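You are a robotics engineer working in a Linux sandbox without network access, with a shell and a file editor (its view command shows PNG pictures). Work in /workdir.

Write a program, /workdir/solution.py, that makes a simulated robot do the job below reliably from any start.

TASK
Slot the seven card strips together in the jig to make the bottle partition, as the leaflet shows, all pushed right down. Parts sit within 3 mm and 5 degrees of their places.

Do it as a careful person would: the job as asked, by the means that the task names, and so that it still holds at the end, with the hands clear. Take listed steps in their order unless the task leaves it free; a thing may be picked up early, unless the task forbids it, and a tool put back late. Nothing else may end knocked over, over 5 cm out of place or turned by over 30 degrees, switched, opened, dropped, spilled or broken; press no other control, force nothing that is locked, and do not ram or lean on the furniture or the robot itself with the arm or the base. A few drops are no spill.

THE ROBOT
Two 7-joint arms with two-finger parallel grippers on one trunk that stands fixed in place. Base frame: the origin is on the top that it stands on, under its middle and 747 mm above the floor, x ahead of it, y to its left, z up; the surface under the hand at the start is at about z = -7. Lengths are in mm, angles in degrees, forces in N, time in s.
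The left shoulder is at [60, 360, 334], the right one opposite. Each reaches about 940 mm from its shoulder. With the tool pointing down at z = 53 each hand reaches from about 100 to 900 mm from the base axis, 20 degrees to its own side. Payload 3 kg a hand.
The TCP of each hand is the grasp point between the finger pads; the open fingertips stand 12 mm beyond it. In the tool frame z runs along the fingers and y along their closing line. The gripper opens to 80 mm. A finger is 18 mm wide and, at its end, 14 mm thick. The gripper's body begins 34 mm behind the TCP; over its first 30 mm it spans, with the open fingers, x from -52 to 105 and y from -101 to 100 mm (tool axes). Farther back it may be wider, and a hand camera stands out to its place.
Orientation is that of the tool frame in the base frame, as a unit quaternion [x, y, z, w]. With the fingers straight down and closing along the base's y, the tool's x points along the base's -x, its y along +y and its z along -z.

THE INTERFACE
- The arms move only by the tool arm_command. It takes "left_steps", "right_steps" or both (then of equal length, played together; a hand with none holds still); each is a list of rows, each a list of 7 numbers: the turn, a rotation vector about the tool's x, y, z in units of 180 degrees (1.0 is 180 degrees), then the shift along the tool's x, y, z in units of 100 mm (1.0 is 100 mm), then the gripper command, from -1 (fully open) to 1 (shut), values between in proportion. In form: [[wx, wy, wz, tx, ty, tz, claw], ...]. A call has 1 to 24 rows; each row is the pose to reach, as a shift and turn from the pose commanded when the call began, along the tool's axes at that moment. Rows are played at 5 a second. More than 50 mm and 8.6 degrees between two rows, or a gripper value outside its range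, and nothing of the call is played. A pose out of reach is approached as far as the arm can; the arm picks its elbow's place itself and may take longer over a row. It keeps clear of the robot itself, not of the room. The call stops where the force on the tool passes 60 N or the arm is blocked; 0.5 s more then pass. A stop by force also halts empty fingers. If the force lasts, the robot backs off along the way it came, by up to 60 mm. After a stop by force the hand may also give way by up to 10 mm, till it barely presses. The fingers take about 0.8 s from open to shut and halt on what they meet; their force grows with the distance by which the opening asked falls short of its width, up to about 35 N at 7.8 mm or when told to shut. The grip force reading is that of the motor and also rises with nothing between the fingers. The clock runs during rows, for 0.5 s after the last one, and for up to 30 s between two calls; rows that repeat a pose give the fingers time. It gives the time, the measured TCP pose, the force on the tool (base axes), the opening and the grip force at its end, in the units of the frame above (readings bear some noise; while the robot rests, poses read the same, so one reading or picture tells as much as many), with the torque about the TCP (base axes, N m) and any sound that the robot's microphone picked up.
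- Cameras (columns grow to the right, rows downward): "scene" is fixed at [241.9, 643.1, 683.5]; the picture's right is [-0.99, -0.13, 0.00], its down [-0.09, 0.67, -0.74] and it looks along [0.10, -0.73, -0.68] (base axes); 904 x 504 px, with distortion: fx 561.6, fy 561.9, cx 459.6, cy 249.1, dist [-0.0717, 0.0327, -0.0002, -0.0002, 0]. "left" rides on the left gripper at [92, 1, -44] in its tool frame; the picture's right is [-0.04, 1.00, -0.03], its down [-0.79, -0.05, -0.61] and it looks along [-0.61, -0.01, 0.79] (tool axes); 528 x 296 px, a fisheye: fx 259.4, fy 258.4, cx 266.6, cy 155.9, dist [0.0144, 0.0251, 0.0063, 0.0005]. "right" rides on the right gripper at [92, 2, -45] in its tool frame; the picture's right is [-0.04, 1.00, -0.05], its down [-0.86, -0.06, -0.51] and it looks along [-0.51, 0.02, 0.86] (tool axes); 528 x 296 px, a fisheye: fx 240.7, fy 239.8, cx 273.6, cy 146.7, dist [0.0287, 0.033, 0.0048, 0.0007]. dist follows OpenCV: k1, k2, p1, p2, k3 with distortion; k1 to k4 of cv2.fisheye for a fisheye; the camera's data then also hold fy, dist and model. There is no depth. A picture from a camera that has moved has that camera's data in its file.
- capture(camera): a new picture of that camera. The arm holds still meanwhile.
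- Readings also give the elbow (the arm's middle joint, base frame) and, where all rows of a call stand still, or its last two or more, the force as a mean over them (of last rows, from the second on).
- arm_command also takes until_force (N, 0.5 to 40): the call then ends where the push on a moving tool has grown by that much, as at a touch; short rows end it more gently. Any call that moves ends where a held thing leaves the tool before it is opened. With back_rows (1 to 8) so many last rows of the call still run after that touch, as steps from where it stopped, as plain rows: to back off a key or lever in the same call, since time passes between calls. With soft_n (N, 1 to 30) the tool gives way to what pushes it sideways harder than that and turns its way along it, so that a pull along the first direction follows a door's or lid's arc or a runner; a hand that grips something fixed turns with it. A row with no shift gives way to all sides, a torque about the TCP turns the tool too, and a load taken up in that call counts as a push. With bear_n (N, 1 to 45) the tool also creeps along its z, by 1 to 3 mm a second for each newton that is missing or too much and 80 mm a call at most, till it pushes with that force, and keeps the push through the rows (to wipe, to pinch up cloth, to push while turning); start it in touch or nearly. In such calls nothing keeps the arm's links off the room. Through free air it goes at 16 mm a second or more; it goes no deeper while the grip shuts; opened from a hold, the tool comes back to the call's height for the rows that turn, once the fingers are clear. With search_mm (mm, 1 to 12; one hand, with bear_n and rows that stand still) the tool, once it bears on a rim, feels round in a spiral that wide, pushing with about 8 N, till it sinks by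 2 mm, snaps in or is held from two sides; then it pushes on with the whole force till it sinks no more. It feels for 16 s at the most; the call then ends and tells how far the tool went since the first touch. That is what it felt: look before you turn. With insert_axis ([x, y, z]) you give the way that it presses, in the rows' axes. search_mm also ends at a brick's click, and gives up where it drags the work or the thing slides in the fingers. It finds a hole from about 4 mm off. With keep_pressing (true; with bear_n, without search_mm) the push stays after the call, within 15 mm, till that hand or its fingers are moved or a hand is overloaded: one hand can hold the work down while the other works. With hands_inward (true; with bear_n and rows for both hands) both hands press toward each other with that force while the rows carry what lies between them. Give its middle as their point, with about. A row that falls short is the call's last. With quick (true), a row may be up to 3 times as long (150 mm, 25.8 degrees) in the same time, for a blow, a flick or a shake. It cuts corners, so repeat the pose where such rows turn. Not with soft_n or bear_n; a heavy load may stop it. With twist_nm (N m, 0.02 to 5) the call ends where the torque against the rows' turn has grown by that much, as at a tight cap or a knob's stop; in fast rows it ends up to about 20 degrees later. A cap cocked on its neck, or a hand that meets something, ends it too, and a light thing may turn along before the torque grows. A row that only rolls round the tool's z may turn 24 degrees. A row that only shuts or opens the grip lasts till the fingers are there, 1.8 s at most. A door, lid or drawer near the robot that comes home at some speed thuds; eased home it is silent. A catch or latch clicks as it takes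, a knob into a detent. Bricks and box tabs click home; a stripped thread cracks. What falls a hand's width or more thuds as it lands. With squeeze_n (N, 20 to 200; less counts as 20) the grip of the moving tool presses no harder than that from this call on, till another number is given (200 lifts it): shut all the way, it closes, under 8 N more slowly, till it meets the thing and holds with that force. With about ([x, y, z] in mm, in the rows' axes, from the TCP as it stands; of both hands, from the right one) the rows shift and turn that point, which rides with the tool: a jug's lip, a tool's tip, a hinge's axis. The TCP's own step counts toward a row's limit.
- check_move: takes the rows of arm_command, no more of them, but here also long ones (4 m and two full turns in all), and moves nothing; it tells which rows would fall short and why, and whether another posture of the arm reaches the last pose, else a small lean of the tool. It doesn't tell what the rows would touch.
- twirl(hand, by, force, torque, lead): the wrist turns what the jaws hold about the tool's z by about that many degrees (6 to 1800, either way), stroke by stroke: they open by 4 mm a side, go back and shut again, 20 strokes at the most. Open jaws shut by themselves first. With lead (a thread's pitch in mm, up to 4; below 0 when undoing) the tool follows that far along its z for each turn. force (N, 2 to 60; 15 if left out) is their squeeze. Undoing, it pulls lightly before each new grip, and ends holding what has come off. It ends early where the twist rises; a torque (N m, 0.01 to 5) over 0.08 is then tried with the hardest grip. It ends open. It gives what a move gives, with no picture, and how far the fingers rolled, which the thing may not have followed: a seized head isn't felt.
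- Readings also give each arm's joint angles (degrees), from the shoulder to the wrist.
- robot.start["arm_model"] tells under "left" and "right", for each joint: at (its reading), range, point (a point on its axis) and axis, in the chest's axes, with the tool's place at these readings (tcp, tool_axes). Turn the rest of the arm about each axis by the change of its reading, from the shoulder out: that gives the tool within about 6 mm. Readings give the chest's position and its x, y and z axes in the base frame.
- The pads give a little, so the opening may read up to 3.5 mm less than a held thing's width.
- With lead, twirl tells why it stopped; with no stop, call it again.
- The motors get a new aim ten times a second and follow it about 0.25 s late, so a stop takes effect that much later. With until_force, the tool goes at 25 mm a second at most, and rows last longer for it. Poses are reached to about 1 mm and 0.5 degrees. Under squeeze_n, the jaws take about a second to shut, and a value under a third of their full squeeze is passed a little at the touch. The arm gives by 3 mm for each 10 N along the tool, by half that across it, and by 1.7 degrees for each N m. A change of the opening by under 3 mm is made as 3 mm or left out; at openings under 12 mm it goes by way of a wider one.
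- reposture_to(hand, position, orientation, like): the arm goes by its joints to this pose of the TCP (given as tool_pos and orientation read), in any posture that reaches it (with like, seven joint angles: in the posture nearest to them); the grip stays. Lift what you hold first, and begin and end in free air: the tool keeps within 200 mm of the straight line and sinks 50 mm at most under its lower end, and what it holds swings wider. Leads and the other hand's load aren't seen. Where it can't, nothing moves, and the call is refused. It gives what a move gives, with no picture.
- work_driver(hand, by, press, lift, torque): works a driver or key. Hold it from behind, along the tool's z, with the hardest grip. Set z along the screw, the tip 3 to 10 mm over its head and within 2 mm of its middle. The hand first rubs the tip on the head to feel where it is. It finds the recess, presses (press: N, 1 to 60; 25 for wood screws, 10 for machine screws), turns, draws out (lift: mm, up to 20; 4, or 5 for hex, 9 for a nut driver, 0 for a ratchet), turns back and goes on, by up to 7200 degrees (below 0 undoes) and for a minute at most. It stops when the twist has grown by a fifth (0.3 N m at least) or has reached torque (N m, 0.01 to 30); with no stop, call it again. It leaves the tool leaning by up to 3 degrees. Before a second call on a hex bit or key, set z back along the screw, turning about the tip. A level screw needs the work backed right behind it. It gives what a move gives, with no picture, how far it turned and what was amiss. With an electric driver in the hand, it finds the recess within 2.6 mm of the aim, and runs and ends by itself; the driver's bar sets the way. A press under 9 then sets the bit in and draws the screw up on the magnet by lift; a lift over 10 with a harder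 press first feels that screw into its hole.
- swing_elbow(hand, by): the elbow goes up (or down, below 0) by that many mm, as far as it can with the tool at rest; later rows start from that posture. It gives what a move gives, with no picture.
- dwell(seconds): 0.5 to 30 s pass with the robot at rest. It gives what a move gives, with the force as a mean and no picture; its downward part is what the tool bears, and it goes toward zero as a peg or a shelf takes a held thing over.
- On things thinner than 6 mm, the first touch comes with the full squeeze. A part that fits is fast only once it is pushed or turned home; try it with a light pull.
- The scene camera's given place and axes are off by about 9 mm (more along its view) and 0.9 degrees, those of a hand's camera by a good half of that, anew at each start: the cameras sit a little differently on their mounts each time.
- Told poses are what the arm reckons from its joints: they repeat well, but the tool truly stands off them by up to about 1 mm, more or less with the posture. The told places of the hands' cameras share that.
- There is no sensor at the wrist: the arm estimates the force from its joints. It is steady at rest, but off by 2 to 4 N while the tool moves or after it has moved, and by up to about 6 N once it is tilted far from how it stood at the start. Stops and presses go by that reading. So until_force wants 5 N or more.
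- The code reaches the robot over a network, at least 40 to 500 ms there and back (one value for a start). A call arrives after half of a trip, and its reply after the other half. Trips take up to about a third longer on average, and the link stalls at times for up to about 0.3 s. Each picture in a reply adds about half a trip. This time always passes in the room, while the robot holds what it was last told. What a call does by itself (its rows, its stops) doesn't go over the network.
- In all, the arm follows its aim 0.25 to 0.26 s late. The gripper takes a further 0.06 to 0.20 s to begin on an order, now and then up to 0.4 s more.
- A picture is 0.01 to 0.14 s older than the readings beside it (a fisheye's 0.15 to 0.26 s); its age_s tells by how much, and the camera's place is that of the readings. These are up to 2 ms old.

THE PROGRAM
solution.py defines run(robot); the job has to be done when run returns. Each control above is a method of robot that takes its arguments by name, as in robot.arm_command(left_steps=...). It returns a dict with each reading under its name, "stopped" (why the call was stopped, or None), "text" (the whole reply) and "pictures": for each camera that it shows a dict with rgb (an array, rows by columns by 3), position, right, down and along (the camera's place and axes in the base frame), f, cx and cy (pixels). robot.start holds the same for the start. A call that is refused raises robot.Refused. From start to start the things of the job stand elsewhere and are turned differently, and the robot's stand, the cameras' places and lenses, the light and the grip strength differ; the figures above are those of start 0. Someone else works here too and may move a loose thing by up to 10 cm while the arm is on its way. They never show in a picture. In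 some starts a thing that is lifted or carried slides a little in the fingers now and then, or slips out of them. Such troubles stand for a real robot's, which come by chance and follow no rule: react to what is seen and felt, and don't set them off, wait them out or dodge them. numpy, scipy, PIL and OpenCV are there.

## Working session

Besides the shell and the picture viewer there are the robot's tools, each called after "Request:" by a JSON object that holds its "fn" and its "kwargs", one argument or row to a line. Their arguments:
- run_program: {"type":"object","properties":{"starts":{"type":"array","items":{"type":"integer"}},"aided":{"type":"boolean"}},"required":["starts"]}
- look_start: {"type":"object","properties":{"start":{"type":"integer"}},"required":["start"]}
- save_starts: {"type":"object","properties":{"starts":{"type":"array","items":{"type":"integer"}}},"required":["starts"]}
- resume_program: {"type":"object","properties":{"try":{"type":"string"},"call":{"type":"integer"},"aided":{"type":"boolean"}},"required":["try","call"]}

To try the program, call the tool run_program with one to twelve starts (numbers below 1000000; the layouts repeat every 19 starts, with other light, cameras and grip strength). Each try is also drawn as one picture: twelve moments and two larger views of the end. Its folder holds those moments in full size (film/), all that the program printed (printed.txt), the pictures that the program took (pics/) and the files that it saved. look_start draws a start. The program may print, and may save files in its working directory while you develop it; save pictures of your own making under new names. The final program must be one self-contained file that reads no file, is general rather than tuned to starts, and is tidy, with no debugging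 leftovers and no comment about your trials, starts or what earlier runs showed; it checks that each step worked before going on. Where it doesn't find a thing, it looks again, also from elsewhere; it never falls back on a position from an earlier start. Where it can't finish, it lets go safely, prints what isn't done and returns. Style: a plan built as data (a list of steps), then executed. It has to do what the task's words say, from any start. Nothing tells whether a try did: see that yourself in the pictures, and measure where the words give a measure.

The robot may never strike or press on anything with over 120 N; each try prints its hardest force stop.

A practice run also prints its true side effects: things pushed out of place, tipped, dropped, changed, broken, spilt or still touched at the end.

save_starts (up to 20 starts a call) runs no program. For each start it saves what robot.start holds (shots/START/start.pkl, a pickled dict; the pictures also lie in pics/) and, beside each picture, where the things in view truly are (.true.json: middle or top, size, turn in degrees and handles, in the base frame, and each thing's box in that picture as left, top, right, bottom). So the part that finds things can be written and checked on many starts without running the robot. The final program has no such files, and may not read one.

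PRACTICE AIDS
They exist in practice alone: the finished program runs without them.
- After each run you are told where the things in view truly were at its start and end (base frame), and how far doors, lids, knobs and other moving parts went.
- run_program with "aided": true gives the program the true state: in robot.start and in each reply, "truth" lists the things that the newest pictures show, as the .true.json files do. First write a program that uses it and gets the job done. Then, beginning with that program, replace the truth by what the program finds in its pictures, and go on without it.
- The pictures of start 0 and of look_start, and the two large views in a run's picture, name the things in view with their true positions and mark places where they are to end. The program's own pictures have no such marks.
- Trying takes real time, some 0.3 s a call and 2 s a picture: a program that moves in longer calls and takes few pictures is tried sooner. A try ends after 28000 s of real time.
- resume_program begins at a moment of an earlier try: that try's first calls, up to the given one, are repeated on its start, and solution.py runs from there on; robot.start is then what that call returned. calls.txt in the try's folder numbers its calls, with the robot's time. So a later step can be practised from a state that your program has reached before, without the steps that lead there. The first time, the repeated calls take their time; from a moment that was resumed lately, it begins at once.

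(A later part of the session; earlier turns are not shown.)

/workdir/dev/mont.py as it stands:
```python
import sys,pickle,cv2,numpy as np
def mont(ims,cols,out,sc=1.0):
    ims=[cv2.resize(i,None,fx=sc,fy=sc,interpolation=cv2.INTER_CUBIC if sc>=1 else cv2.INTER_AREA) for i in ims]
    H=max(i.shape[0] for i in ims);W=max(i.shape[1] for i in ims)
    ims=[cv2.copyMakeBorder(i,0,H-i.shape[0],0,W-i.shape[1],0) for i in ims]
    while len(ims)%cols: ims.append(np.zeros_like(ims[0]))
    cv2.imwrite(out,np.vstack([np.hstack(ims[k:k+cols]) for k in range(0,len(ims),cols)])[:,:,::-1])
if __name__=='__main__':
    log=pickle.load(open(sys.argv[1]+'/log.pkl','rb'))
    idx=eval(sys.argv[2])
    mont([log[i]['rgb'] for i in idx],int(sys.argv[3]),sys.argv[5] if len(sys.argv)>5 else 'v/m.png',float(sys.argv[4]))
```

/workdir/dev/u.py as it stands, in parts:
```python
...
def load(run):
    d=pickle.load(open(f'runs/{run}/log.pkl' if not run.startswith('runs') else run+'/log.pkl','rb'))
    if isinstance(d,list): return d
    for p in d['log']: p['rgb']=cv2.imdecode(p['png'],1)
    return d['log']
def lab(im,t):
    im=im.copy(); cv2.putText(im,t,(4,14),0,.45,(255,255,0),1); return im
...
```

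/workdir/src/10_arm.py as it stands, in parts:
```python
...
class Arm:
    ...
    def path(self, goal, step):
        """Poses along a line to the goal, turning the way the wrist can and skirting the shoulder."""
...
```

```bash
cd /workdir && cat src/20_view.py dev/hook.py dev/u.py dev/tr.py
```

```text
# ---------------------------------------------------------------- pictures and edges

class View:
    """A picture with its camera. The mount corrects the camera's told place and axes."""

    def __init__(self, picture, mount=np.zeros(6)):
        self.picture = picture
        self.image = picture["rgb"].astype(np.float32) if "rgb" in picture else None
        self.told_at = np.array(picture["position"], float)
        self.told_axes = np.column_stack([picture[key] for key in ("right", "down", "along")])
        self.mount = np.array(mount, float)

    def frame(self, extra=0.0):
        mount = self.mount + extra
        return self.told_at + self.told_axes @ mount[:3], self.told_axes @ spin(mount[3:])

    @property
    def at(self):
        return self.frame()[0]

    def project(self, points, extra=0.0):
        at, axes = self.frame(extra)
        x, y, z = np.moveaxis((points - at) @ axes, -1, 0)
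        lens, k = self.picture, self.picture["dist"]
        radius = np.hypot(x, y) + 1e-9
        angle = np.arctan2(radius, z)
        if lens["model"] == "fisheye":
            square = np.minimum(angle, 1.4) ** 2
            out = angle * (1 + square * (k[0] + square * (k[1] + square * (k[2] + square * k[3]))))
        else:
            slope = np.tan(np.minimum(angle, 1.4))
            square = np.minimum(slope, 1.2) ** 2
            out = slope * (1 + square * (k[0] + square * (k[1] + square * k[4])))
        return np.stack([lens["cx"] + lens["f"] * out * x / radius, lens["cy"] + lens["fy"] * out * y / radius], -1)

    def shows(self, pixels, margin=3.0):
        height, width = self.image.shape[:2]
        u, v = pixels[..., 0], pixels[..., 1]
        inside = (u > margin) & (u < width - 1 - margin) & (v > margin) & (v < height - 1 - margin)
        off_axis = np.hypot(u - self.picture["cx"], v - self.picture["cy"]) / self.picture["f"]
        return inside & (off_axis < 1.0)

    def colours(self, pixels):
        flat = pixels.reshape(-1, 2).astype(np.float32)
        rows = np.resize(flat, (len(flat) // 512 + 1, 512, 2))
        found = cv2.remap(self.image, rows, None, cv2.INTER_LINEAR, borderMode=cv2.BORDER_REPLICATE)
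        return found.reshape(-1, 3)[:len(flat)].reshape(*pixels.shape[:-1], 3)

    def edge_frames(self, points, ways):
        """Where edge points lie in the picture, and the edges' normals there."""
        pixels = self.project(points)
        along = self.project(points + 0.2 * ways) - pixels
        along /= norm(along)[..., None] + 1e-9
        return pixels, np.stack([-along[..., 1], along[..., 0]], -1)

    def profiles(self, pixels, normals, offsets):
        """Colours across the edges, each a mean over a short piece of edge."""
        along = np.stack([normals[:, 1], -normals[:, 0]], -1)
        across = pixels[:, None] + offsets[:, None] * normals[:, None]
        return np.mean([self.colours(across + k * along[:, None]) for k in (-1.3, 0.0, 1.3)], axis=0)


@dataclass(frozen=True)
class Shape:
    """A body as its edges (n, 2, 3) and as convex blocks, each a set of planes (k, 4)."""
    edges: np.ndarray
    blocks: tuple

    def __add__(self, other):
        return Shape(np.concatenate([self.edges, other.edges]), self.blocks + other.blocks)

    def placed(self, at, axes):
        def move(planes):
            normals = planes[:, :3] @ axes.T
            return np.column_stack([normals, planes[:, 3] + normals @ at])
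        return Shape(self.edges @ axes.T + at, tuple(map(move, self.blocks)))

    def hides(self, eye, points, margin=-0.05):
        """Which points lie behind the body (grown by the margin) as seen from the eye."""
        hidden = np.zeros(len(points), bool)
        for planes in self.blocks:
            room = planes[:, 3] + margin - planes[:, :3] @ eye
            rate = (points - eye) @ planes[:, :3].T
            share = room / np.where(np.abs(rate) < 1e-9, 1e-9, rate)
            enter = np.where(rate <= -1e-9, share, 0.0).max(1)
            leave = np.where(rate > -1e-9, share, 1.0).min(1)
            hidden |= np.maximum(enter, 0.0) < np.minimum(leave, 1.0)
        return hidden


NOTHING = Shape(np.zeros((0, 2, 3)), ())


def prism(outline, axis, low, high):
    """An outline in the two other axes, drawn out along one axis. It hides what its hull hides."""
    outline = np.array(outline, float)
    low, high = sorted((low, high))
    first, second = np.insert(outline, axis, low, 1), np.insert(outline, axis, high, 1)
    edges = np.concatenate([np.stack(pair, 1) for pair in (
        (first, np.roll(first, -1, 0)), (second, np.roll(second, -1, 0)), (first, second))])
    hull = outline[cv2.convexHull(outline.astype(np.float32), returnPoints=False)[:, 0]]
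    sides = np.roll(hull, -1, 0) - hull
    normals = np.column_stack([sides[:, 1], -sides[:, 0]]) / norm(sides)[:, None]
    normals *= np.sign(np.sum(normals * (hull - hull.mean(0)), 1))[:, None]
    walls = np.column_stack([np.insert(normals, axis, 0.0, 1), np.sum(normals * hull, 1)])
    caps = [[*np.eye(3)[axis], high], [*-np.eye(3)[axis], -low]]
    return Shape(edges, (np.vstack([walls, caps]),))


def box(xs, ys, zs):
    return prism([(xs[0], ys[0]), (xs[1], ys[0]), (xs[1], ys[1]), (xs[0], ys[1])], 2, *zs)


@dataclass(frozen=True)
class Samples:
    """Points on a shape's edges, as edge numbers and shares of the way along them."""
    edge: np.ndarray
    share: np.ndarray

    @classmethod
    def seen(cls, view, shape, others=NOTHING, spacing=5.0):
        """Points some pixels apart on all edges that the view shows."""
        ends = view.project(shape.edges)
        counts = np.minimum(norm(ends[:, 1] - ends[:, 0]) / spacing + 0.3, 120).astype(int)
        edge = np.repeat(np.arange(len(counts)), counts)
        every = cls(edge, (np.arange(len(edge)) - (np.cumsum(counts) - counts)[edge] + 0.5) / counts[edge])
        points = every.points(shape.edges)
        return every.pick(view.shows(view.project(points)) & ~(shape + others).hides(view.at, points))

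    def pick(self, which):
        return Samples(self.edge[which], self.share[which])

    def points(self, edges):
        ends = edges[self.edge]
        return ends[:, 0] + self.share[:, None] * (ends[:, 1] - ends[:, 0])

    def ways(self, edges):
        ways = edges[self.edge, 1] - edges[self.edge, 0]
        return ways / norm(ways)[:, None]


def peak(strength, offsets, reach):
    """The best peak of each row of edge strengths, nearer ones preferred: its offset and height."""
    before, middle, after = strength[:, :-2], strength[:, 1:-1], strength[:, 2:]
    inner = offsets[1:-1]
    worth = np.sqrt(np.maximum(middle, 0.0)) * np.exp(-0.5 * (inner / (0.7 * reach)) ** 2)
    worth *= (middle >= before) & (middle > after) & (np.abs(inner) <= reach)
    best = np.arange(len(strength)), worth.argmax(1)
    bend = np.minimum(before[best] - 2 * middle[best] + after[best], -1e-9)
    fine = np.clip(0.5 * (before[best] - after[best]) / bend, -0.5, 0.5)
    return inner[best[1]] + fine * (offsets[1] - offsets[0]), middle[best] * (worth[best] > 0)


def colour_steps(view, pixels, normals, reach):
    """The colour step near each expected edge point: its offset in pixels and a weight."""
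    offsets = np.arange(-reach - 2.5, reach + 2.6, 0.5)
    slopes = 2.0 * gaussian_filter1d(view.profiles(pixels, normals, offsets), 1.2, axis=1, order=1)
    offset, height = peak(norm(slopes), offsets, reach)
    return offset, np.clip((height - 3.0) / 8.0, 0.0, 1.0)


@dataclass(frozen=True)
class Matches:
    """Edge samples together with where a picture shows them."""
    view: View
    samples: Samples
    pixels: np.ndarray
    normals: np.ndarray
    weights: np.ndarray

    @classmethod
    def find(cls, view, shape, reach, others=NOTHING):
        samples = Samples.seen(view, shape, others)
        if not len(samples.edge):
            return cls(view, samples, np.zeros((0, 2)), np.zeros((0, 2)), np.zeros(0))
        pixels, normals = view.edge_frames(samples.points(shape.edges), samples.ways(shape.edges))
        offset, weights = colour_steps(view, pixels, normals, reach)
        return cls(view, samples, pixels + offset[:, None] * normals, normals, weights)

    def misses(self, edges, extra=0.0):
        return np.sum((self.view.project(self.samples.points(edges), extra) - self.pixels) * self.normals, 1)


def settle(misses, weights, values, expected, spread, tolerance, rounds=4):
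    """Robust least squares: the values that make the misses small while staying near those expected."""
    values, spread = np.array(values, float), np.array(spread, float)
    for _ in range(rounds):
        now = misses(values)
        slopes = np.column_stack([(misses(values + 1e-3 * step) - now) / 1e-3 for step in np.diag(spread)])
        trust = weights / (1.0 + (now / tolerance) ** 2) ** 2 / max(tolerance, 1.0) ** 2
        values -= spread * np.linalg.solve(slopes.T @ (slopes * trust[:, None]) + np.eye(len(values)),
                                           slopes.T @ (trust * now) + (values - expected) / spread)
    return values


import pickle as _pickle, time as _time, traceback as _tb
class _Spy:
    def __init__(s, robot):
        s._r = robot; s.start = robot.start; s.Refused = robot.Refused; s.log = []; s.lines = []; s.last = robot.start; s.tag = ''; s.n = 0
        if 'left' not in s.start.get('pictures', {}) or 'right' not in s.start['pictures']:
            s.start = dict(s.start); s.start['pictures'] = {c: robot.capture(camera=c)['pictures'][c] for c in ('left', 'right', 'scene')}
    def __getattr__(s, name):
        f = getattr(s._r, name)
        def call(**kw):
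            r = f(**kw); s.n += 1
            if name == 'capture':
                c = kw['camera']; p = dict(r['pictures'][c]); p['side'] = c; p['tag'] = s.tag; p['n'] = s.n
                p['truth'] = r.get('truth'); p['read'] = {k: v for k, v in s.last.items() if k.startswith(('left_', 'right_'))}
                p['png'] = cv2.imencode('.png', p.pop('rgb'))[1]
                s.log.append(p); s.lines.append(f'{s.n} capture {c} #{len(s.log)-1} {s.tag}')
            elif name == 'check_move':
                s.lines.append(f"{s.n} check {r['text'][:300]}")
            else:
                s.last = r
                for side in ('left', 'right'):
                    if side+'_steps' in kw or kw.get('hand') == side:
                        o = {k: v for k, v in kw.items() if not k.endswith('_steps')}
                        extra = [l for l in r['text'].split('\n') if not l.startswith(('left', 'right', 'time', 'chest', 'stopped', 'truth'))]
                        P = Pose.of(r[side+'_tool_pos'], Rotation.from_quat(r[side+'_orientation']).as_matrix())
                        s.lines.append(f"{s.n} t{r['time']} {name[:3]} {side[0]} {r[side+'_tool_pos']} h{P.heading:.1f} p{P.pitch:.1f} b{P.bank:.1f} F{r[side+'_wrist_force']} g{r[side+'_finger_gap']} q{[round(x) for x in r[side+'_joint angles']]} {o or ''} {(r['stopped'] or '')[:110]} {extra or ''}")
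            return r
        return call
_run = run
def run(robot):
    spy = _Spy(robot); t0 = _time.time(); c0 = _time.process_time()
    globals()['_spy'] = spy
    try:
        _run(spy)
    except Exception:
        print(_tb.format_exc()[-900:])
    finally:
        _pickle.dump({'log': spy.log, 'truth': robot.start.get('truth')}, open('log.pkl', 'wb'))
        open('trace.txt', 'w').write('\n'.join(spy.lines)+'\n')
        print('real %.0f cpu %.0f' % (_time.time()-t0, _time.process_time()-c0))
def note(*a):
    _spy.lines.append('   # '+' '.join(str(x) for x in a))
import pickle,cv2,numpy as np,glob,sys
from mont import mont
def load(run):
    d=pickle.load(open(f'runs/{run}/log.pkl' if not run.startswith('runs') else run+'/log.pkl','rb'))
    if isinstance(d,list): return d
    for p in d['log']: p['rgb']=cv2.imdecode(p['png'],1)
    return d['log']
def lab(im,t):
    im=im.copy(); cv2.putText(im,t,(4,14),0,.45,(255,255,0),1); return im
if __name__=='__main__':
    L=load(sys.argv[1]); idx=eval(sys.argv[2])
    mont([lab(L[i]['rgb'],f"{i} {L[i]['tag']}") for i in idx],int(sys.argv[3]),sys.argv[5] if len(sys.argv)>5 else 'v/m1.png',float(sys.argv[4]))
import sys,re; sys.path.insert(0,'dev')
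from u import *
from scipy.spatial.transform import Rotation as R
run=sys.argv[1]; L=load(run)
m=re.search(r'# jig \[(.*?)\] (\S+) (\S+)',open(f'runs/{run}/trace.txt').read())
J=np.array(m[1].split(),float); M=R.from_euler('z',float(m[2]),degrees=True).as_matrix(); s=float(m[3])
for i,p in enumerate(L):
    if p['tag'] in sys.argv[2:]:
        o=[]
        for t in p['truth']:
            q=M.T@(t['centre']-J)-[0,0,28*s]
            if 'strip' in t['name'] and abs(q[1])<125: o.append('%s(%.0f %.0f %.0f t%d)'%(t['name'][0],*q,t['tilt']))
        print(i,p['tag'],' '.join(o))
```

```bash
cd /workdir && cat dev/aided1.py dev/g2.py dev/mont.py
```

```text
def run(robot):
    arms = [Arm(robot, 'left'), Arm(robot, 'right')]
    for a in arms: a.park()
    robot.tag = 'scene'
    T = [t for t in robot.capture(camera='scene')['truth'] if 'strip' in t['name']]
    C = np.array([t['centre'] for t in T])
    assert len(T) == 7, T
    yaw = np.median([(t['yaw']+90) % 180-90 for t in T]); M = turn('z', yaw)
    q = C @ M; o = np.argsort(q[:, 1]); T = [T[i] for i in o]; q = q[o]; C = C[o]
    s = np.mean([t['size'][0]/(174 if 'long' in t['name'] else 136) for t in T])
    xr, xl = np.median(q[:4, 0]), np.median(q[4:, 0])
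    J = M @ [(xr+xl)/2, (q[:4, 1].sum()+205*4+q[4:, 1].sum()-600)/7, q[:, 2].mean()-28*s+4*s]
    note('jig', J.round(1), yaw, round(s, 3))
    H, P = 56*s, 38*s
    def shot(a, tag):
        robot.tag = tag
        return [t for t in robot.capture(camera=a.side)['truth'] if 'strip' in t['name']]
    def view(a, target, heading, pitch, dist, bank=0.):
        p = Pose(np.zeros(3), heading, pitch, bank)
        look = p.axes @ turn('y', -27) @ UP
        return a.within(p.shifted(target - dist*look - p.axes @ a.eye_at))
    def arrive(a, p):
        if a.aim.at[2] > 330: a.go(a.within(p.at_height(CRUISE_Z)), 40)
        a.go(p)
    for a in arms:
        for dh, pt, bk in ((0, 25, 0), (-45, 0, 0), (-90, 30, 0), (-135, 10, 0), (-90, -5, 0), (0, -5, 0), (45, 20, 0)):
            p = view(a, J, yaw+a.sign*dh, pt, 250 if pt == 25 else 215, bk)
            if a.strain(p) > 1: continue
            arrive(a, p); shot(a, 'jig')
        a.park()
    todo = [('long', x, 0) for x in (P, 0, -P)] + [('short', 0, y*P) for y in (.5, -.5, 1.5, -1.5)]
    left = list(range(7)); cur = None; seen = set()
    for kind, x, y in todo:
        best = None
        for i in left:
            if kind not in T[i]['name']: continue
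            for a, h0, h1, g, pt in itertools.product(arms, (0, 180), (90, -90) if kind == 'long' else (0, 180), (0, P, -P) if kind == 'long' else (-P/2, P/2), (0, 10, 20, -8)):
                p0 = Pose(C[i]+turn('z', yaw+h0) @ [g, 0, H/2-5], yaw+h0, pt)
                p1 = Pose(J+M @ [x, y, 0]+turn('z', yaw+h1) @ [g, 0, H-5], yaw+h1, pt)
                st = max(a.strain(p.raised(z)) for p in (p0, p1) for z in (0, 80))
                cost = 10*st+100*(st > 1)+abs(pt)/10+abs(g)/30+(g > 0)*.3+(h0 == 180)+(h1 == 180)+.3*(a is not cur)+a.span(p0)/1000
                if best is None or cost < best[0]: best = (cost, i, a, p0, p1, g, st)
        cost, i, a, p0, p1, g, st = best; left.remove(i)
        note('plan', kind, i, a.side, round(p0.heading-yaw), round(p1.heading-yaw), round(g), p0.pitch, 'strain', round(st, 2))
        if cur is not a and cur: cur.park()
        cur = a; a.opening = 80 if (a.side, i > 3) not in seen else 16
        if (a.side, i > 3) not in seen:
            seen.add((a.side, i > 3))
            rc = J+M @ [0, 200 if i > 3 else -205, 30]
            for dh, pt in ((-90, 15), (-45, 15), (0, 25)):
                p = view(a, rc, yaw+a.sign*dh, pt, 200)
                if a.strain(p) <= 1: arrive(a, p); shot(a, 'rack%d' % (i > 3))
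        a.opening = 16
        arrive(a, p0.raised(80)); a.lift_elbow(); shot(a, f'hover{i}')
        def inhand(tag):
            ts = shot(a, tag)
            t = min(ts, key=lambda t: norm(t['centre']-a.pose.at))
            d = turn('z', a.pose.heading).T @ (t['centre']-a.pose.at)+[g, 0, H/2-5]
            note('inhand', tag, d.round(1), 'tilt', t['tilt'], 'yaw', round((t['yaw']-a.pose.heading+90) % 180-90, 1), t['foot_top_z'], 'gap', a.gap)
            if norm(d) > 2.5 or t['tilt'] > 1: print('SLIP', kind, i, g, tag, d.round(1), t['tilt'])
        a.go(p0.raised(25)); a.feel(p0, 10); a.set_jaws(0); inhand('gripped')
        a.go(p0.raised(80), 15); inhand('lifted')
        a.go(p1.raised(76)); a.lift_elbow()
        a.go(p1.raised(30 if kind == 'long' else H+6)); inhand('over')
        a.feel(p1.raised(-10), 10 if kind == 'long' else 28)
        note('end height', (a.pose.at-p1.at).round(1)); 
        if (a.pose.at-p1.at)[2] > 2: print('HIGH', kind, i, (a.pose.at-p1.at).round(1))
        a.set_jaws(14); a.go(p1.raised(76)); shot(a, 'placed')
    a.opening = 80
    for dh in (0, -45):
        a.go(view(a, J+30*UP, yaw+a.sign*dh, 10, 200)); ts = shot(a, 'final')
    print([((M.T @ (t['centre']-J))[2]-H/2).round(1).item() for t in ts])
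    a.park()
import sys; sys.path.insert(0,'dev')
for f in ('00_head','10_arm','20_view'): exec(open(f'src/{f}.py').read())
from u import *
def draw(view,shape,others=NOTHING,sc=2,col=(0,255,0),im=None,spacing=3):
    if im is None: im=cv2.resize((255*(view.image/255)**.75).astype(np.uint8),None,fx=sc,fy=sc,interpolation=cv2.INTER_CUBIC)
    s=Samples.seen(view,shape,others,spacing)
    for u,v in (view.project(s.points(shape.edges))+.5)*sc-.5: im[int(round(v)),int(round(u))]=col
    return im
names='a b t w0 w1 c hw c0 hc wc wh p sw cw ch'.split()
g0=[78,108.5,12,87.7,99.9,57.7,24,73,20,2.5,4,38,1.5,2.5,4]
def jig(x):
    a,b,t,w0,w1,c,hw,c0,hc,wc,wh,p,sw,cw,ch=x[4:4+len(names)]
    S=box((-a,a),(-b,b),(-t,0))
    for s in (1,-1):
        S=S+prism([(s*w0,0),(s*w1,0),(s*w1,hw),(s*(w0+wc),hw),(s*w0,hw-wh)],0,-c,c)
        for u in (1,-1):
            S=S+prism([(u*sw,0),(u*(p-sw),0),(u*(p-sw),hc-ch),(u*(p-sw-cw),hc),(u*(sw+cw),hc),(u*sw,hc-ch)],1,s*c0,s*w0)
            S=S+prism([(u*(p+sw),0),(u*c,0),(u*c,hc),(u*(p+sw+cw),hc),(u*(p+sw),hc-ch)],1,s*c0,s*w0)
    return S.placed(x[:3],turn('z',x[3]))
def fingers(p):
    g=p['gap']/2
    return (box((-12,12),(g-3,g+35),(-40,14))+box((-12,12),(-g-35,-g+3),(-40,14))).placed(p['tp'],p['tR'])
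if __name__=='__main__':
    L=load('003_start0'); L=[L[i] for i in (0,4,5,6,7,8,9,10,11,12,13,14,15,16,22)]
    V=[View(p) for p in L]; n=len(V); k=4+len(names)
    x0=np.r_[311,36.4,5,-14,g0,np.zeros(6+6*n)]; x=x0.copy()
    for it,reach in enumerate((12,10,8,6,4,3,3,2,2,1.5)):
        sp=np.r_[2,2,2,1,np.ones(len(names))*(.01 if it<4 else 1),5,5,5,.5,.5,.5,np.tile([.3,.3,.3,.04,.04,.04],n)]
        S=jig(x)
        ex=lambda x,i:x[k:k+6]+x[k+6+6*i:k+12+6*i]
        for i,v in enumerate(V): v.mount=ex(x,i)
        M=[Matches.find(v,S,reach,fingers(p)) for v,p in zip(V,L)]
        def mis(y):
            E=jig(y).edges
            return np.concatenate([m.misses(E,ex(y,i)-m.view.mount) for i,m in enumerate(M)])
        w=np.concatenate([m.weights for m in M])
        x=settle(mis,w,x,x0,sp,reach/2,2)
        print(reach,np.median(np.abs(mis(x))[w>.5]).round(2),x[:4].round(2),x[k:k+6].round(2))
    print(dict(zip(names,x[4:].round(2).tolist()))); print(x[k+6:].reshape(-1,6).round(2))
    mont([draw(V[i],jig(x),fingers(L[i]),1.8) for i in (2,4,6,7)],2,'v/m1.png')
import sys,pickle,cv2,numpy as np
def mont(ims,cols,out,sc=1.0):
    ims=[cv2.resize(i,None,fx=sc,fy=sc,interpolation=cv2.INTER_CUBIC if sc>=1 else cv2.INTER_AREA) for i in ims]
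    H=max(i.shape[0] for i in ims);W=max(i.shape[1] for i in ims)
    ims=[cv2.copyMakeBorder(i,0,H-i.shape[0],0,W-i.shape[1],0) for i in ims]
    while len(ims)%cols: ims.append(np.zeros_like(ims[0]))
    cv2.imwrite(out,np.vstack([np.hstack(ims[k:k+cols]) for k in range(0,len(ims),cols)])[:,:,::-1])
if __name__=='__main__':
    log=pickle.load(open(sys.argv[1]+'/log.pkl','rb'))
    idx=eval(sys.argv[2])
    mont([log[i]['rgb'] for i in idx],int(sys.argv[3]),sys.argv[5] if len(sys.argv)>5 else 'v/m.png',float(sys.argv[4]))
```

```bash
cd /workdir && python3 - <<'E'
import sys; sys.path.insert(0,'dev')
from u import *
for r in ('007_start1','007_start5','007_start18'):
    L=load(r); print(r,' '.join(f"{i}:{p['side'][0]}:{p['tag']}" for i,p in enumerate(L)))
L=load('003_start0'); print(len(L))
L=load('002_start0'); print(len(L))
E
python3 dev/u.py 007_start18 "list(range(1,17))" 4 0.9
```

```text
007_start1 0:s:scene 1:l:jig 2:l:jig 3:l:jig 4:l:jig 5:l:jig 6:l:jig 7:l:jig 8:r:jig 9:r:jig 10:r:jig 11:r:jig 12:r:jig 13:r:jig 14:r:jig 15:r:rack1 16:r:rack1 17:r:rack1 18:r:hover4 19:r:gripped 20:r:lifted 21:r:over 22:r:placed 23:r:hover5 24:r:gripped 25:r:lifted 26:r:over 27:r:placed 28:r:hover6 29:r:gripped 30:r:lifted 31:r:over 32:r:placed 33:r:rack0 34:r:rack0 35:r:rack0 36:r:hover3 37:r:gripped 38:r:lifted 39:r:over 40:r:placed 41:r:hover2 42:r:gripped
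007_start5 0:s:scene 1:l:jig 2:l:jig 3:l:jig 4:l:jig 5:l:jig 6:l:jig 7:r:jig 8:r:jig 9:r:jig 10:r:jig 11:r:jig 12:r:jig 13:r:jig 14:r:rack1 15:r:rack1 16:r:rack1 17:r:hover6 18:r:gripped 19:r:lifted 20:r:over 21:r:placed 22:r:hover4 23:r:gripped 24:r:lifted 25:r:over 26:r:placed 27:l:rack1 28:l:rack1 29:l:rack1 30:l:hover5 31:l:gripped 32:l:lifted 33:l:over 34:l:placed 35:r:rack0 36:r:rack0 37:r:rack0 38:r:hover3 39:r:gripped 40:r:lifted 41:r:over 42:r:placed 43:r:hover2 44:r:gripped 45:r:lifted 46:r:over 47:r:placed 48:r:hover1 49:r:gripped 50:r:lifted 51:r:over 52:r:placed 53:r:hover0 54:r:gripped 55:r:lifted 56:r:over 57:r:placed 58:r:final 59:r:final
007_start18 0:s:scene 1:l:jig 2:l:jig 3:l:jig 4:l:jig 5:l:jig 6:l:jig 7:l:jig 8:r:jig 9:r:jig 10:r:jig 11:r:jig 12:r:jig 13:r:jig 14:l:rack0 15:l:rack0 16:l:rack0 17:l:hover3 18:l:gripped 19:l:lifted 20:l:over 21:l:placed 22:l:hover2 23:l:gripped 24:l:lifted 25:l:over 26:l:placed 27:l:hover0 28:l:gripped 29:l:lifted 30:l:over 31:l:placed 32:l:hover1 33:l:gripped 34:l:lifted 35:l:over 36:l:placed 37:r:rack1 38:r:rack1 39:r:rack1 40:r:hover4 41:r:gripped 42:r:lifted 43:r:over 44:r:placed 45:r:hover5 46:r:gripped 47:r:lifted 48:r:over 49:r:placed 50:r:hover6 51:r:gripped 52:r:lifted 53:r:over 54:r:placed 55:r:final 56:r:final
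23
13
```

View /workdir/v/m1.png

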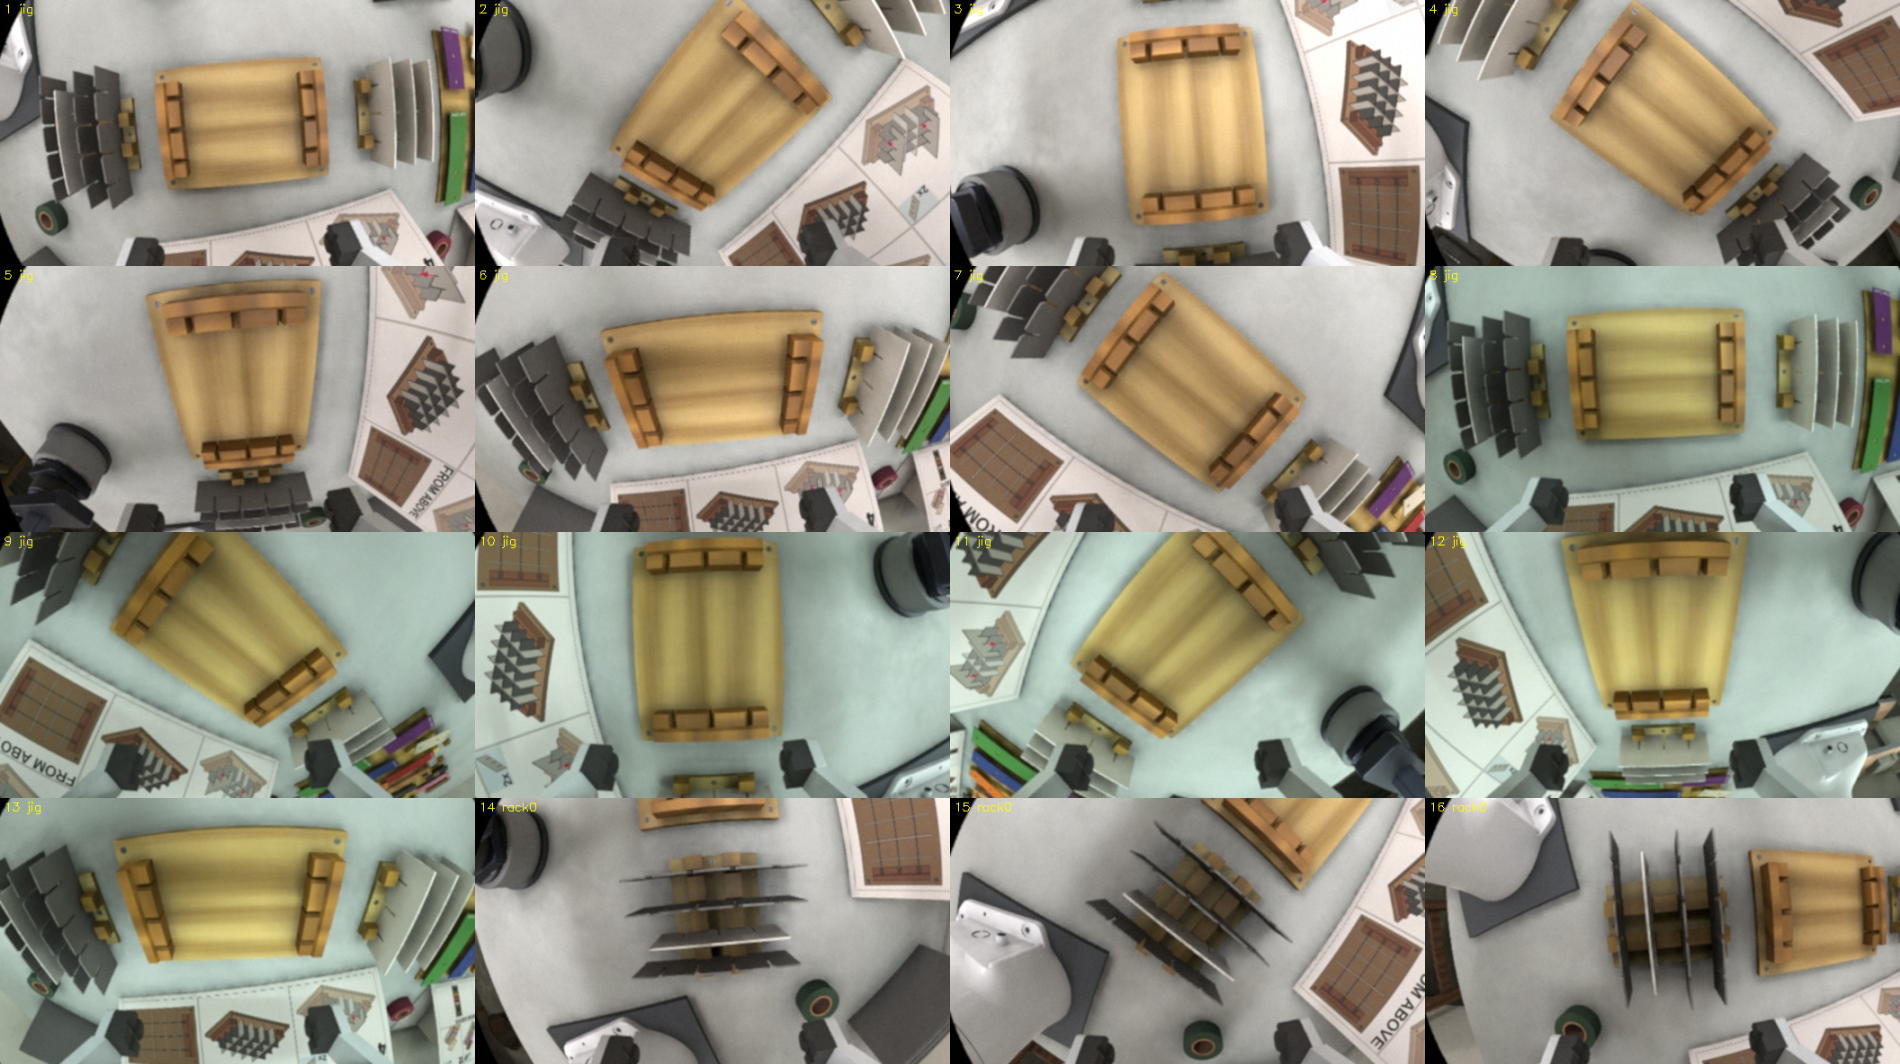

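View /workdir/start0/pics/000_scene.png

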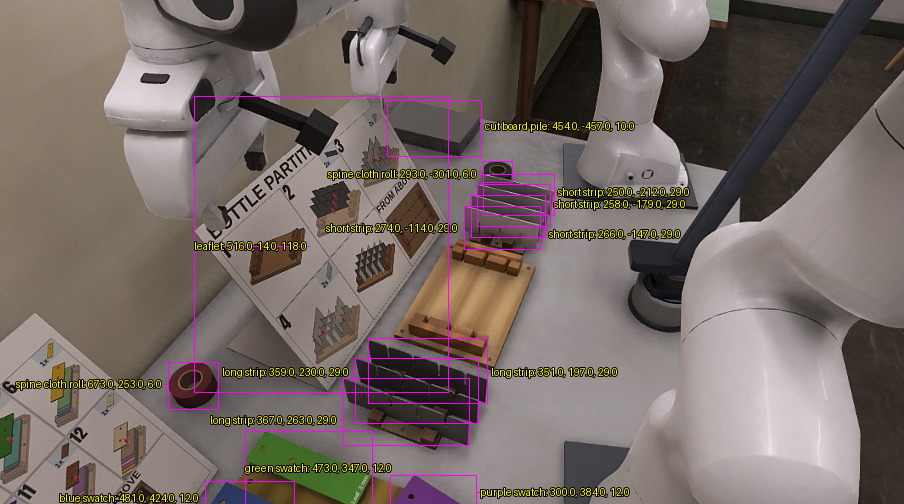

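```bash
cd /workdir && python3 - <<'E'
import sys; sys.path.insert(0,'dev')
from u import *
L=load('003_start0')+load('002_start0')
mont([lab(p['rgb'],str(i)) for i,p in enumerate(L) if p['rgb'].shape[1]<600],6,'v/m1.png',0.62)
E
```

```text
(no output)
```

View /workdir/v/m1.png

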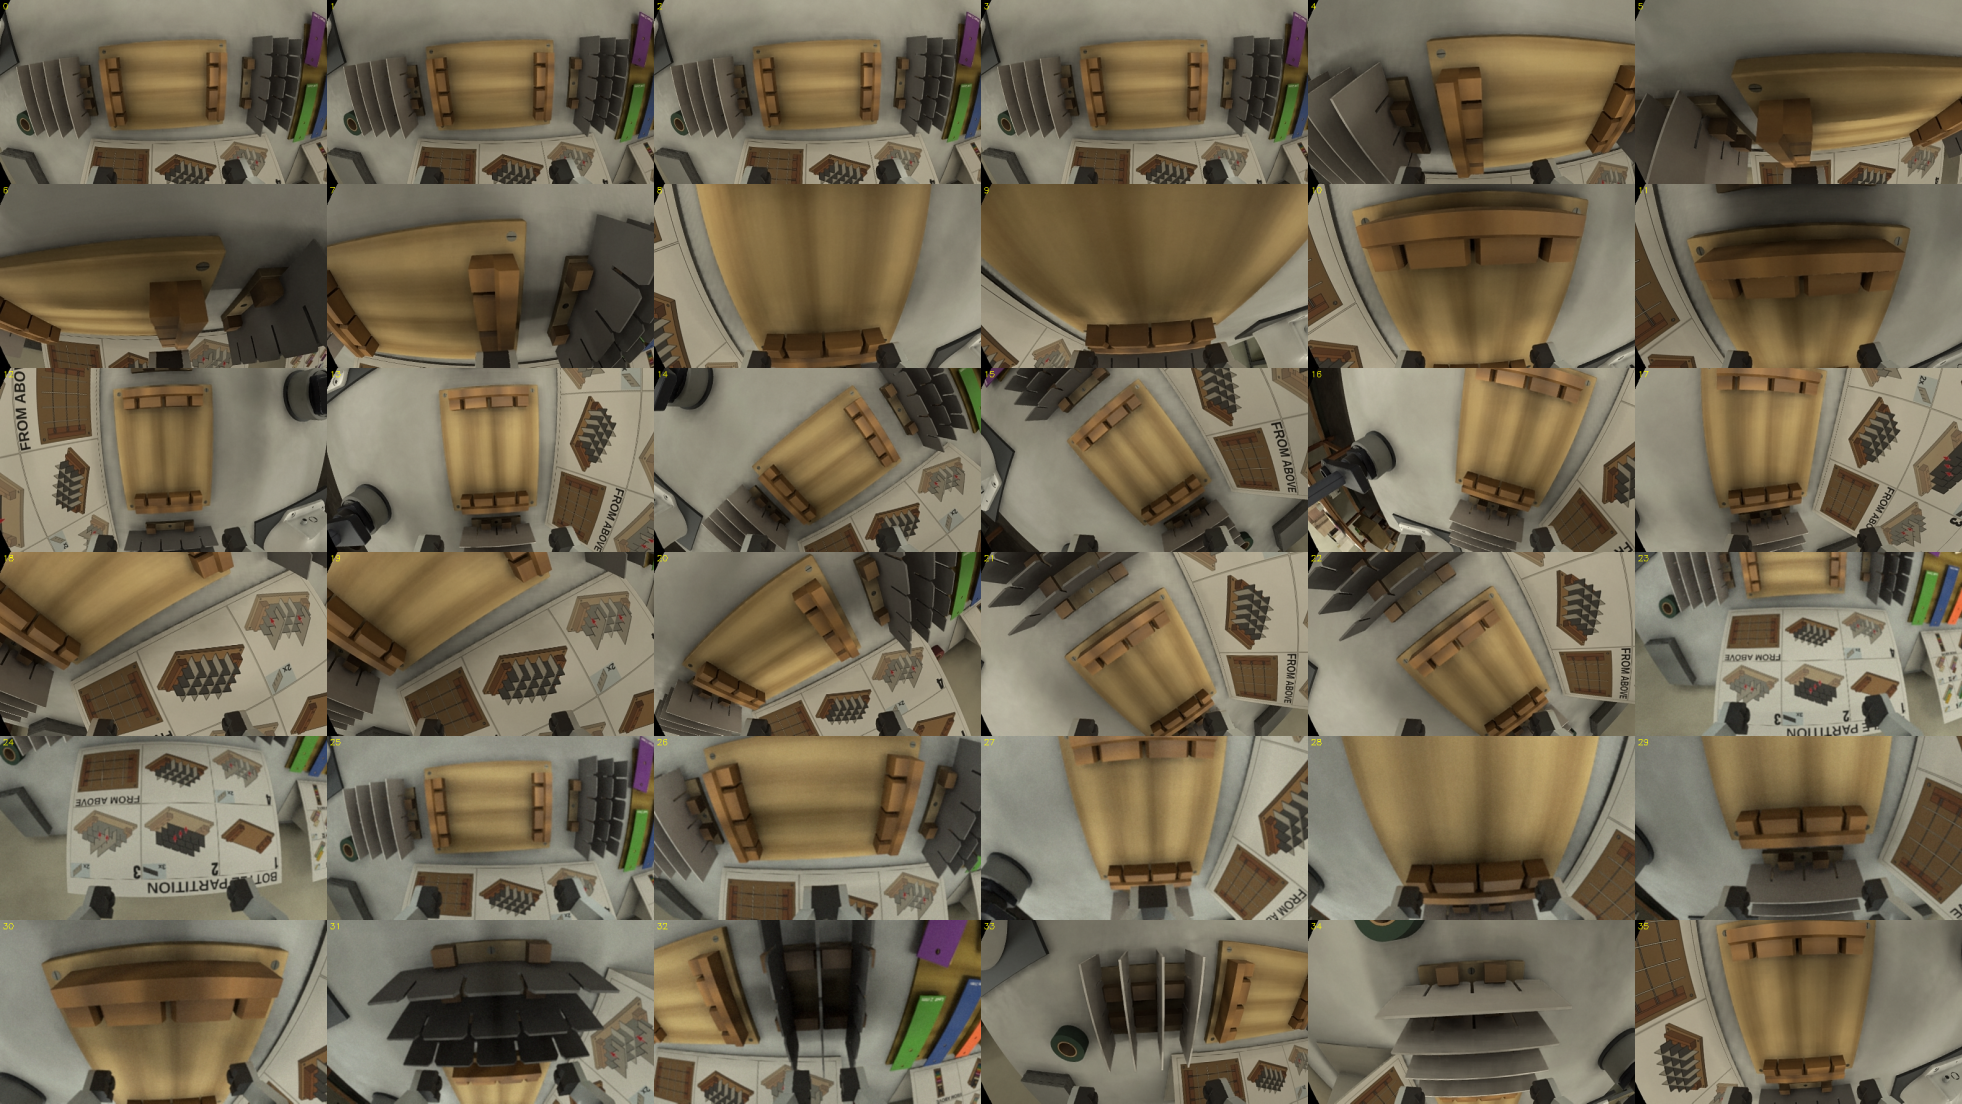

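```bash
cd /workdir && grep -n "" runs/007_start1/trace.txt | sed -n '100,150p' | cut -c1-230; python3 - <<'E'
import sys; sys.path.insert(0,'dev')
from u import *
L=load('007_start1')
for i in (35,36,37,38,39,40,41,42):
    print(i,L[i]['tag'],[(t['name'][0],t['centre'],t['tilt']) for t in L[i]['truth'] if 'short strip' in t['name']])
E
python3 dev/u.py 007_start1 "[33,34,35,36,37,38,39,41,42]" 3 1.2
```

```text
100:86 t126.8 arm r [277.3, 30.7, 127.0] h93.0 p-0.1 b-0.2 F[-1.0, -0.8, -0.9] g1.2 q[29, 7, 31, 148, -8, 26, -26]   
101:87 t127.9 arm r [277.3, 30.4, 81.3] h92.9 p0.0 b-0.3 F[-1.3, -0.9, 1.3] g1.2 q[32, 15, 26, 147, -19, 20, -18]   
102:88 capture right #31 over
103:   # inhand over [-0.4 -0.7 -0.3] tilt 0 yaw 0.1 [34.0, 87.0] gap 1.2
104:89 t130.5 arm r [276.9, 31.0, 52.2] h93.0 p-0.1 b-0.1 F[-1.9, -1.1, 3.6] g1.2 q[36, 20, 21, 145, -25, 17, -14] {'until_force': 10} stopped in row 10 (right hand): the force on the tool changed by as much as was asked; the comm
105:   # end height [-0.2  0.1  0.5]
106:90 t131.9 arm r [276.9, 31.0, 52.2] h93.0 p-0.1 b-0.1 F[-1.0, -0.3, 1.0] g14.2 q[36, 20, 21, 145, -25, 17, -14]   
107:91 t133.2 arm r [277.5, 30.7, 127.6] h93.0 p-0.1 b-0.1 F[0.0, -1.5, -0.2] g14.2 q[27, 7, 32, 148, -8, 27, -26]   
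108:92 capture right #32 placed
109:   # plan short 3 right 0 0 -18 0 strain 0.0
110:93 t135.6 arm r [322.5, -142.2, 166.4] h93.0 p14.9 b0.1 F[-2.1, -1.3, 0.4] g80.0 q[20, -14, 25, 160, -8, 43, -43]   
111:94 capture right #33 rack0
112:95 t137.8 arm r [343.5, -149.8, 165.5] h48.0 p14.9 b-0.1 F[-1.8, -1.4, 0.2] g80.0 q[14, -9, 24, 154, 1, 49, -12]   
113:96 capture right #34 rack0
114:97 t140.1 arm r [375.1, -169.7, 158.1] h3.1 p25.3 b-0.0 F[-3.7, -0.9, -0.5] g80.0 q[8, 0, 19, 145, 12, 59, 16]   
115:98 capture right #35 rack0
116:99 t141.7 arm r [303.7, -126.5, 128.1] h3.2 p-0.1 b-0.1 F[-0.3, -1.2, -0.8] g15.4 q[16, -11, 31, 167, 14, 23, 31]   
117:100 capture right #36 hover3
118:101 t143.0 arm r [303.6, -125.4, 73.0] h3.2 p0.0 b-0.1 F[-2.0, -1.9, -0.5] g15.4 q[10, 4, 30, 166, -13, 10, 50]   
119:102 t145.0 arm r [303.5, -125.9, 48.1] h3.2 p0.0 b-0.1 F[-1.6, -2.2, 0.5] g15.4 q[19, 11, 17, 164, -30, 6, 63] {'until_force': 10}  
120:103 t146.5 arm r [303.5, -125.9, 48.1] h3.2 p0.0 b-0.1 F[-1.6, -2.2, 0.4] g1.8 q[19, 11, 17, 164, -30, 6, 63]   
121:104 capture right #37 gripped
122:   # inhand gripped [-0.1 -0.1 -0.1] tilt 0 yaw -0.2 [1.0, 53.0] gap 1.8
123:105 t148.6 arm r [303.5, -125.4, 127.9] h2.7 p-0.0 b0.1 F[-1.5, -0.6, -0.8] g0.9 q[13, -11, 35, 167, 17, 23, 29]   
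124:106 capture right #38 lifted
125:   # inhand lifted [ -3.1  -0.3 -14.9] tilt 9 yaw 0.3 [57.0, 128.0] gap 0.9
126:107 t150.6 arm r [293.8, 49.6, 128.1] h2.7 p0.0 b0.0 F[-2.2, -2.1, -0.5] g0.9 q[17, 12, 41, 143, -16, 29, 69]   
127:108 t151.6 arm r [293.8, 49.4, 110.3] h2.7 p-0.2 b0.1 F[-1.1, -1.5, 3.1] g0.9 q[19, 15, 38, 142, -21, 27, 72]   
128:109 capture right #39 over
129:   # inhand over [ -2.4  -0.1 -14.3] tilt 8 yaw 0.3 [40.0, 109.0] gap 0.9
130:110 t155.6 arm r [293.0, 50.4, 63.3] h3.1 p-0.2 b0.1 F[-2.7, -1.6, 1.8] g1.1 q[26, 22, 30, 141, -31, 22, 80] {'until_force': 28} stopped in row 17 (right hand): the force on the tool changed by as much as was asked; the comman
131:   # end height [-0.8  0.9 11.6]
132:111 t156.9 arm r [294.0, 49.3, 63.1] h3.1 p0.2 b0.0 F[-1.5, -1.3, 0.6] g13.9 q[25, 23, 30, 141, -30, 22, 79]   
133:112 t158.3 arm r [293.8, 49.0, 127.9] h3.1 p0.2 b0.0 F[-1.0, -1.3, -1.3] g13.9 q[18, 12, 41, 143, -15, 29, 68]   
134:113 capture right #40 placed
135:   # plan short 2 right 0 0 18 0 strain 0.0
136:114 t160.6 arm r [341.0, -155.4, 127.4] h3.0 p0.2 b0.1 F[-0.4, -0.8, 0.5] g16.9 q[7, -9, 33, 165, 13, 23, 24]   
137:115 capture right #41 hover2
138:116 t161.9 arm r [340.5, -155.4, 72.8] h3.1 p0.2 b0.0 F[-1.4, -0.9, 0.9] g16.9 q[2, 6, 30, 164, -14, 11, 43]   
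139:117 t163.8 arm r [340.2, -154.9, 47.5] h3.1 p0.2 b0.0 F[-1.8, -0.4, -0.7] g16.9 q[11, 12, 18, 162, -29, 7, 54] {'until_force': 10}  
140:118 t165.2 arm r [340.2, -154.9, 47.5] h3.1 p0.2 b0.0 F[-1.7, -0.4, -0.8] g1.8 q[11, 12, 18, 162, -29, 7, 54]   
141:119 capture right #42 gripped
142:   # inhand gripped [ 0.4 -0.2  0.5] tilt 0 yaw -0.1 [1.0, 53.0] gap 1.8
143:120 t167.1 arm r [340.7, -155.0, 128.8] h3.1 p0.2 b0.1 F[-0.3, -1.6, 0.1] g0.0 q[4, -10, 36, 165, 15, 24, 23]  stopped in row 7 (right hand): the held thing left the tool; the commanded pose is now the measured one 
35 rack0 [('s', [321.0, -125.0, 27.0], 0), ('s', [323.0, -156.0, 27.0], 0), ('s', [324.0, -188.0, 27.0], 0), ('s', [326.0, -219.0, 27.0], 0)]
36 hover3 [('s', [321.0, -125.0, 27.0], 0), ('s', [323.0, -156.0, 27.0], 0), ('s', [324.0, -188.0, 27.0], 0), ('s', [326.0, -219.0, 27.0], 0)]
37 gripped [('s', [321.0, -125.0, 27.0], 0), ('s', [323.0, -156.0, 27.0], 0), ('s', [324.0, -188.0, 27.0], 0), ('s', [326.0, -219.0, 27.0], 0)]
38 lifted [('s', [318.0, -125.0, 92.0], 9), ('s', [323.0, -156.0, 27.0], 0), ('s', [324.0, -188.0, 27.0], 0), ('s', [326.0, -219.0, 27.0], 0)]
39 over [('s', [309.0, 50.0, 75.0], 8), ('s', [323.0, -156.0, 27.0], 0), ('s', [324.0, -188.0, 27.0], 0), ('s', [326.0, -219.0, 27.0], 0)]
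40 placed [('s', [311.0, 51.0, 31.0], 0), ('s', [323.0, -156.0, 27.0], 0), ('s', [324.0, -188.0, 27.0], 0), ('s', [326.0, -219.0, 27.0], 0)]
41 hover2 [('s', [311.0, 51.0, 31.0], 0), ('s', [323.0, -156.0, 27.0], 0), ('s', [324.0, -188.0, 27.0], 0), ('s', [326.0, -219.0, 27.0], 0)]
42 gripped [('s', [311.0, 51.0, 31.0], 0), ('s', [323.0, -156.0, 27.0], 0), ('s', [324.0, -188.0, 27.0], 0), ('s', [326.0, -219.0, 27.0], 0)]
```

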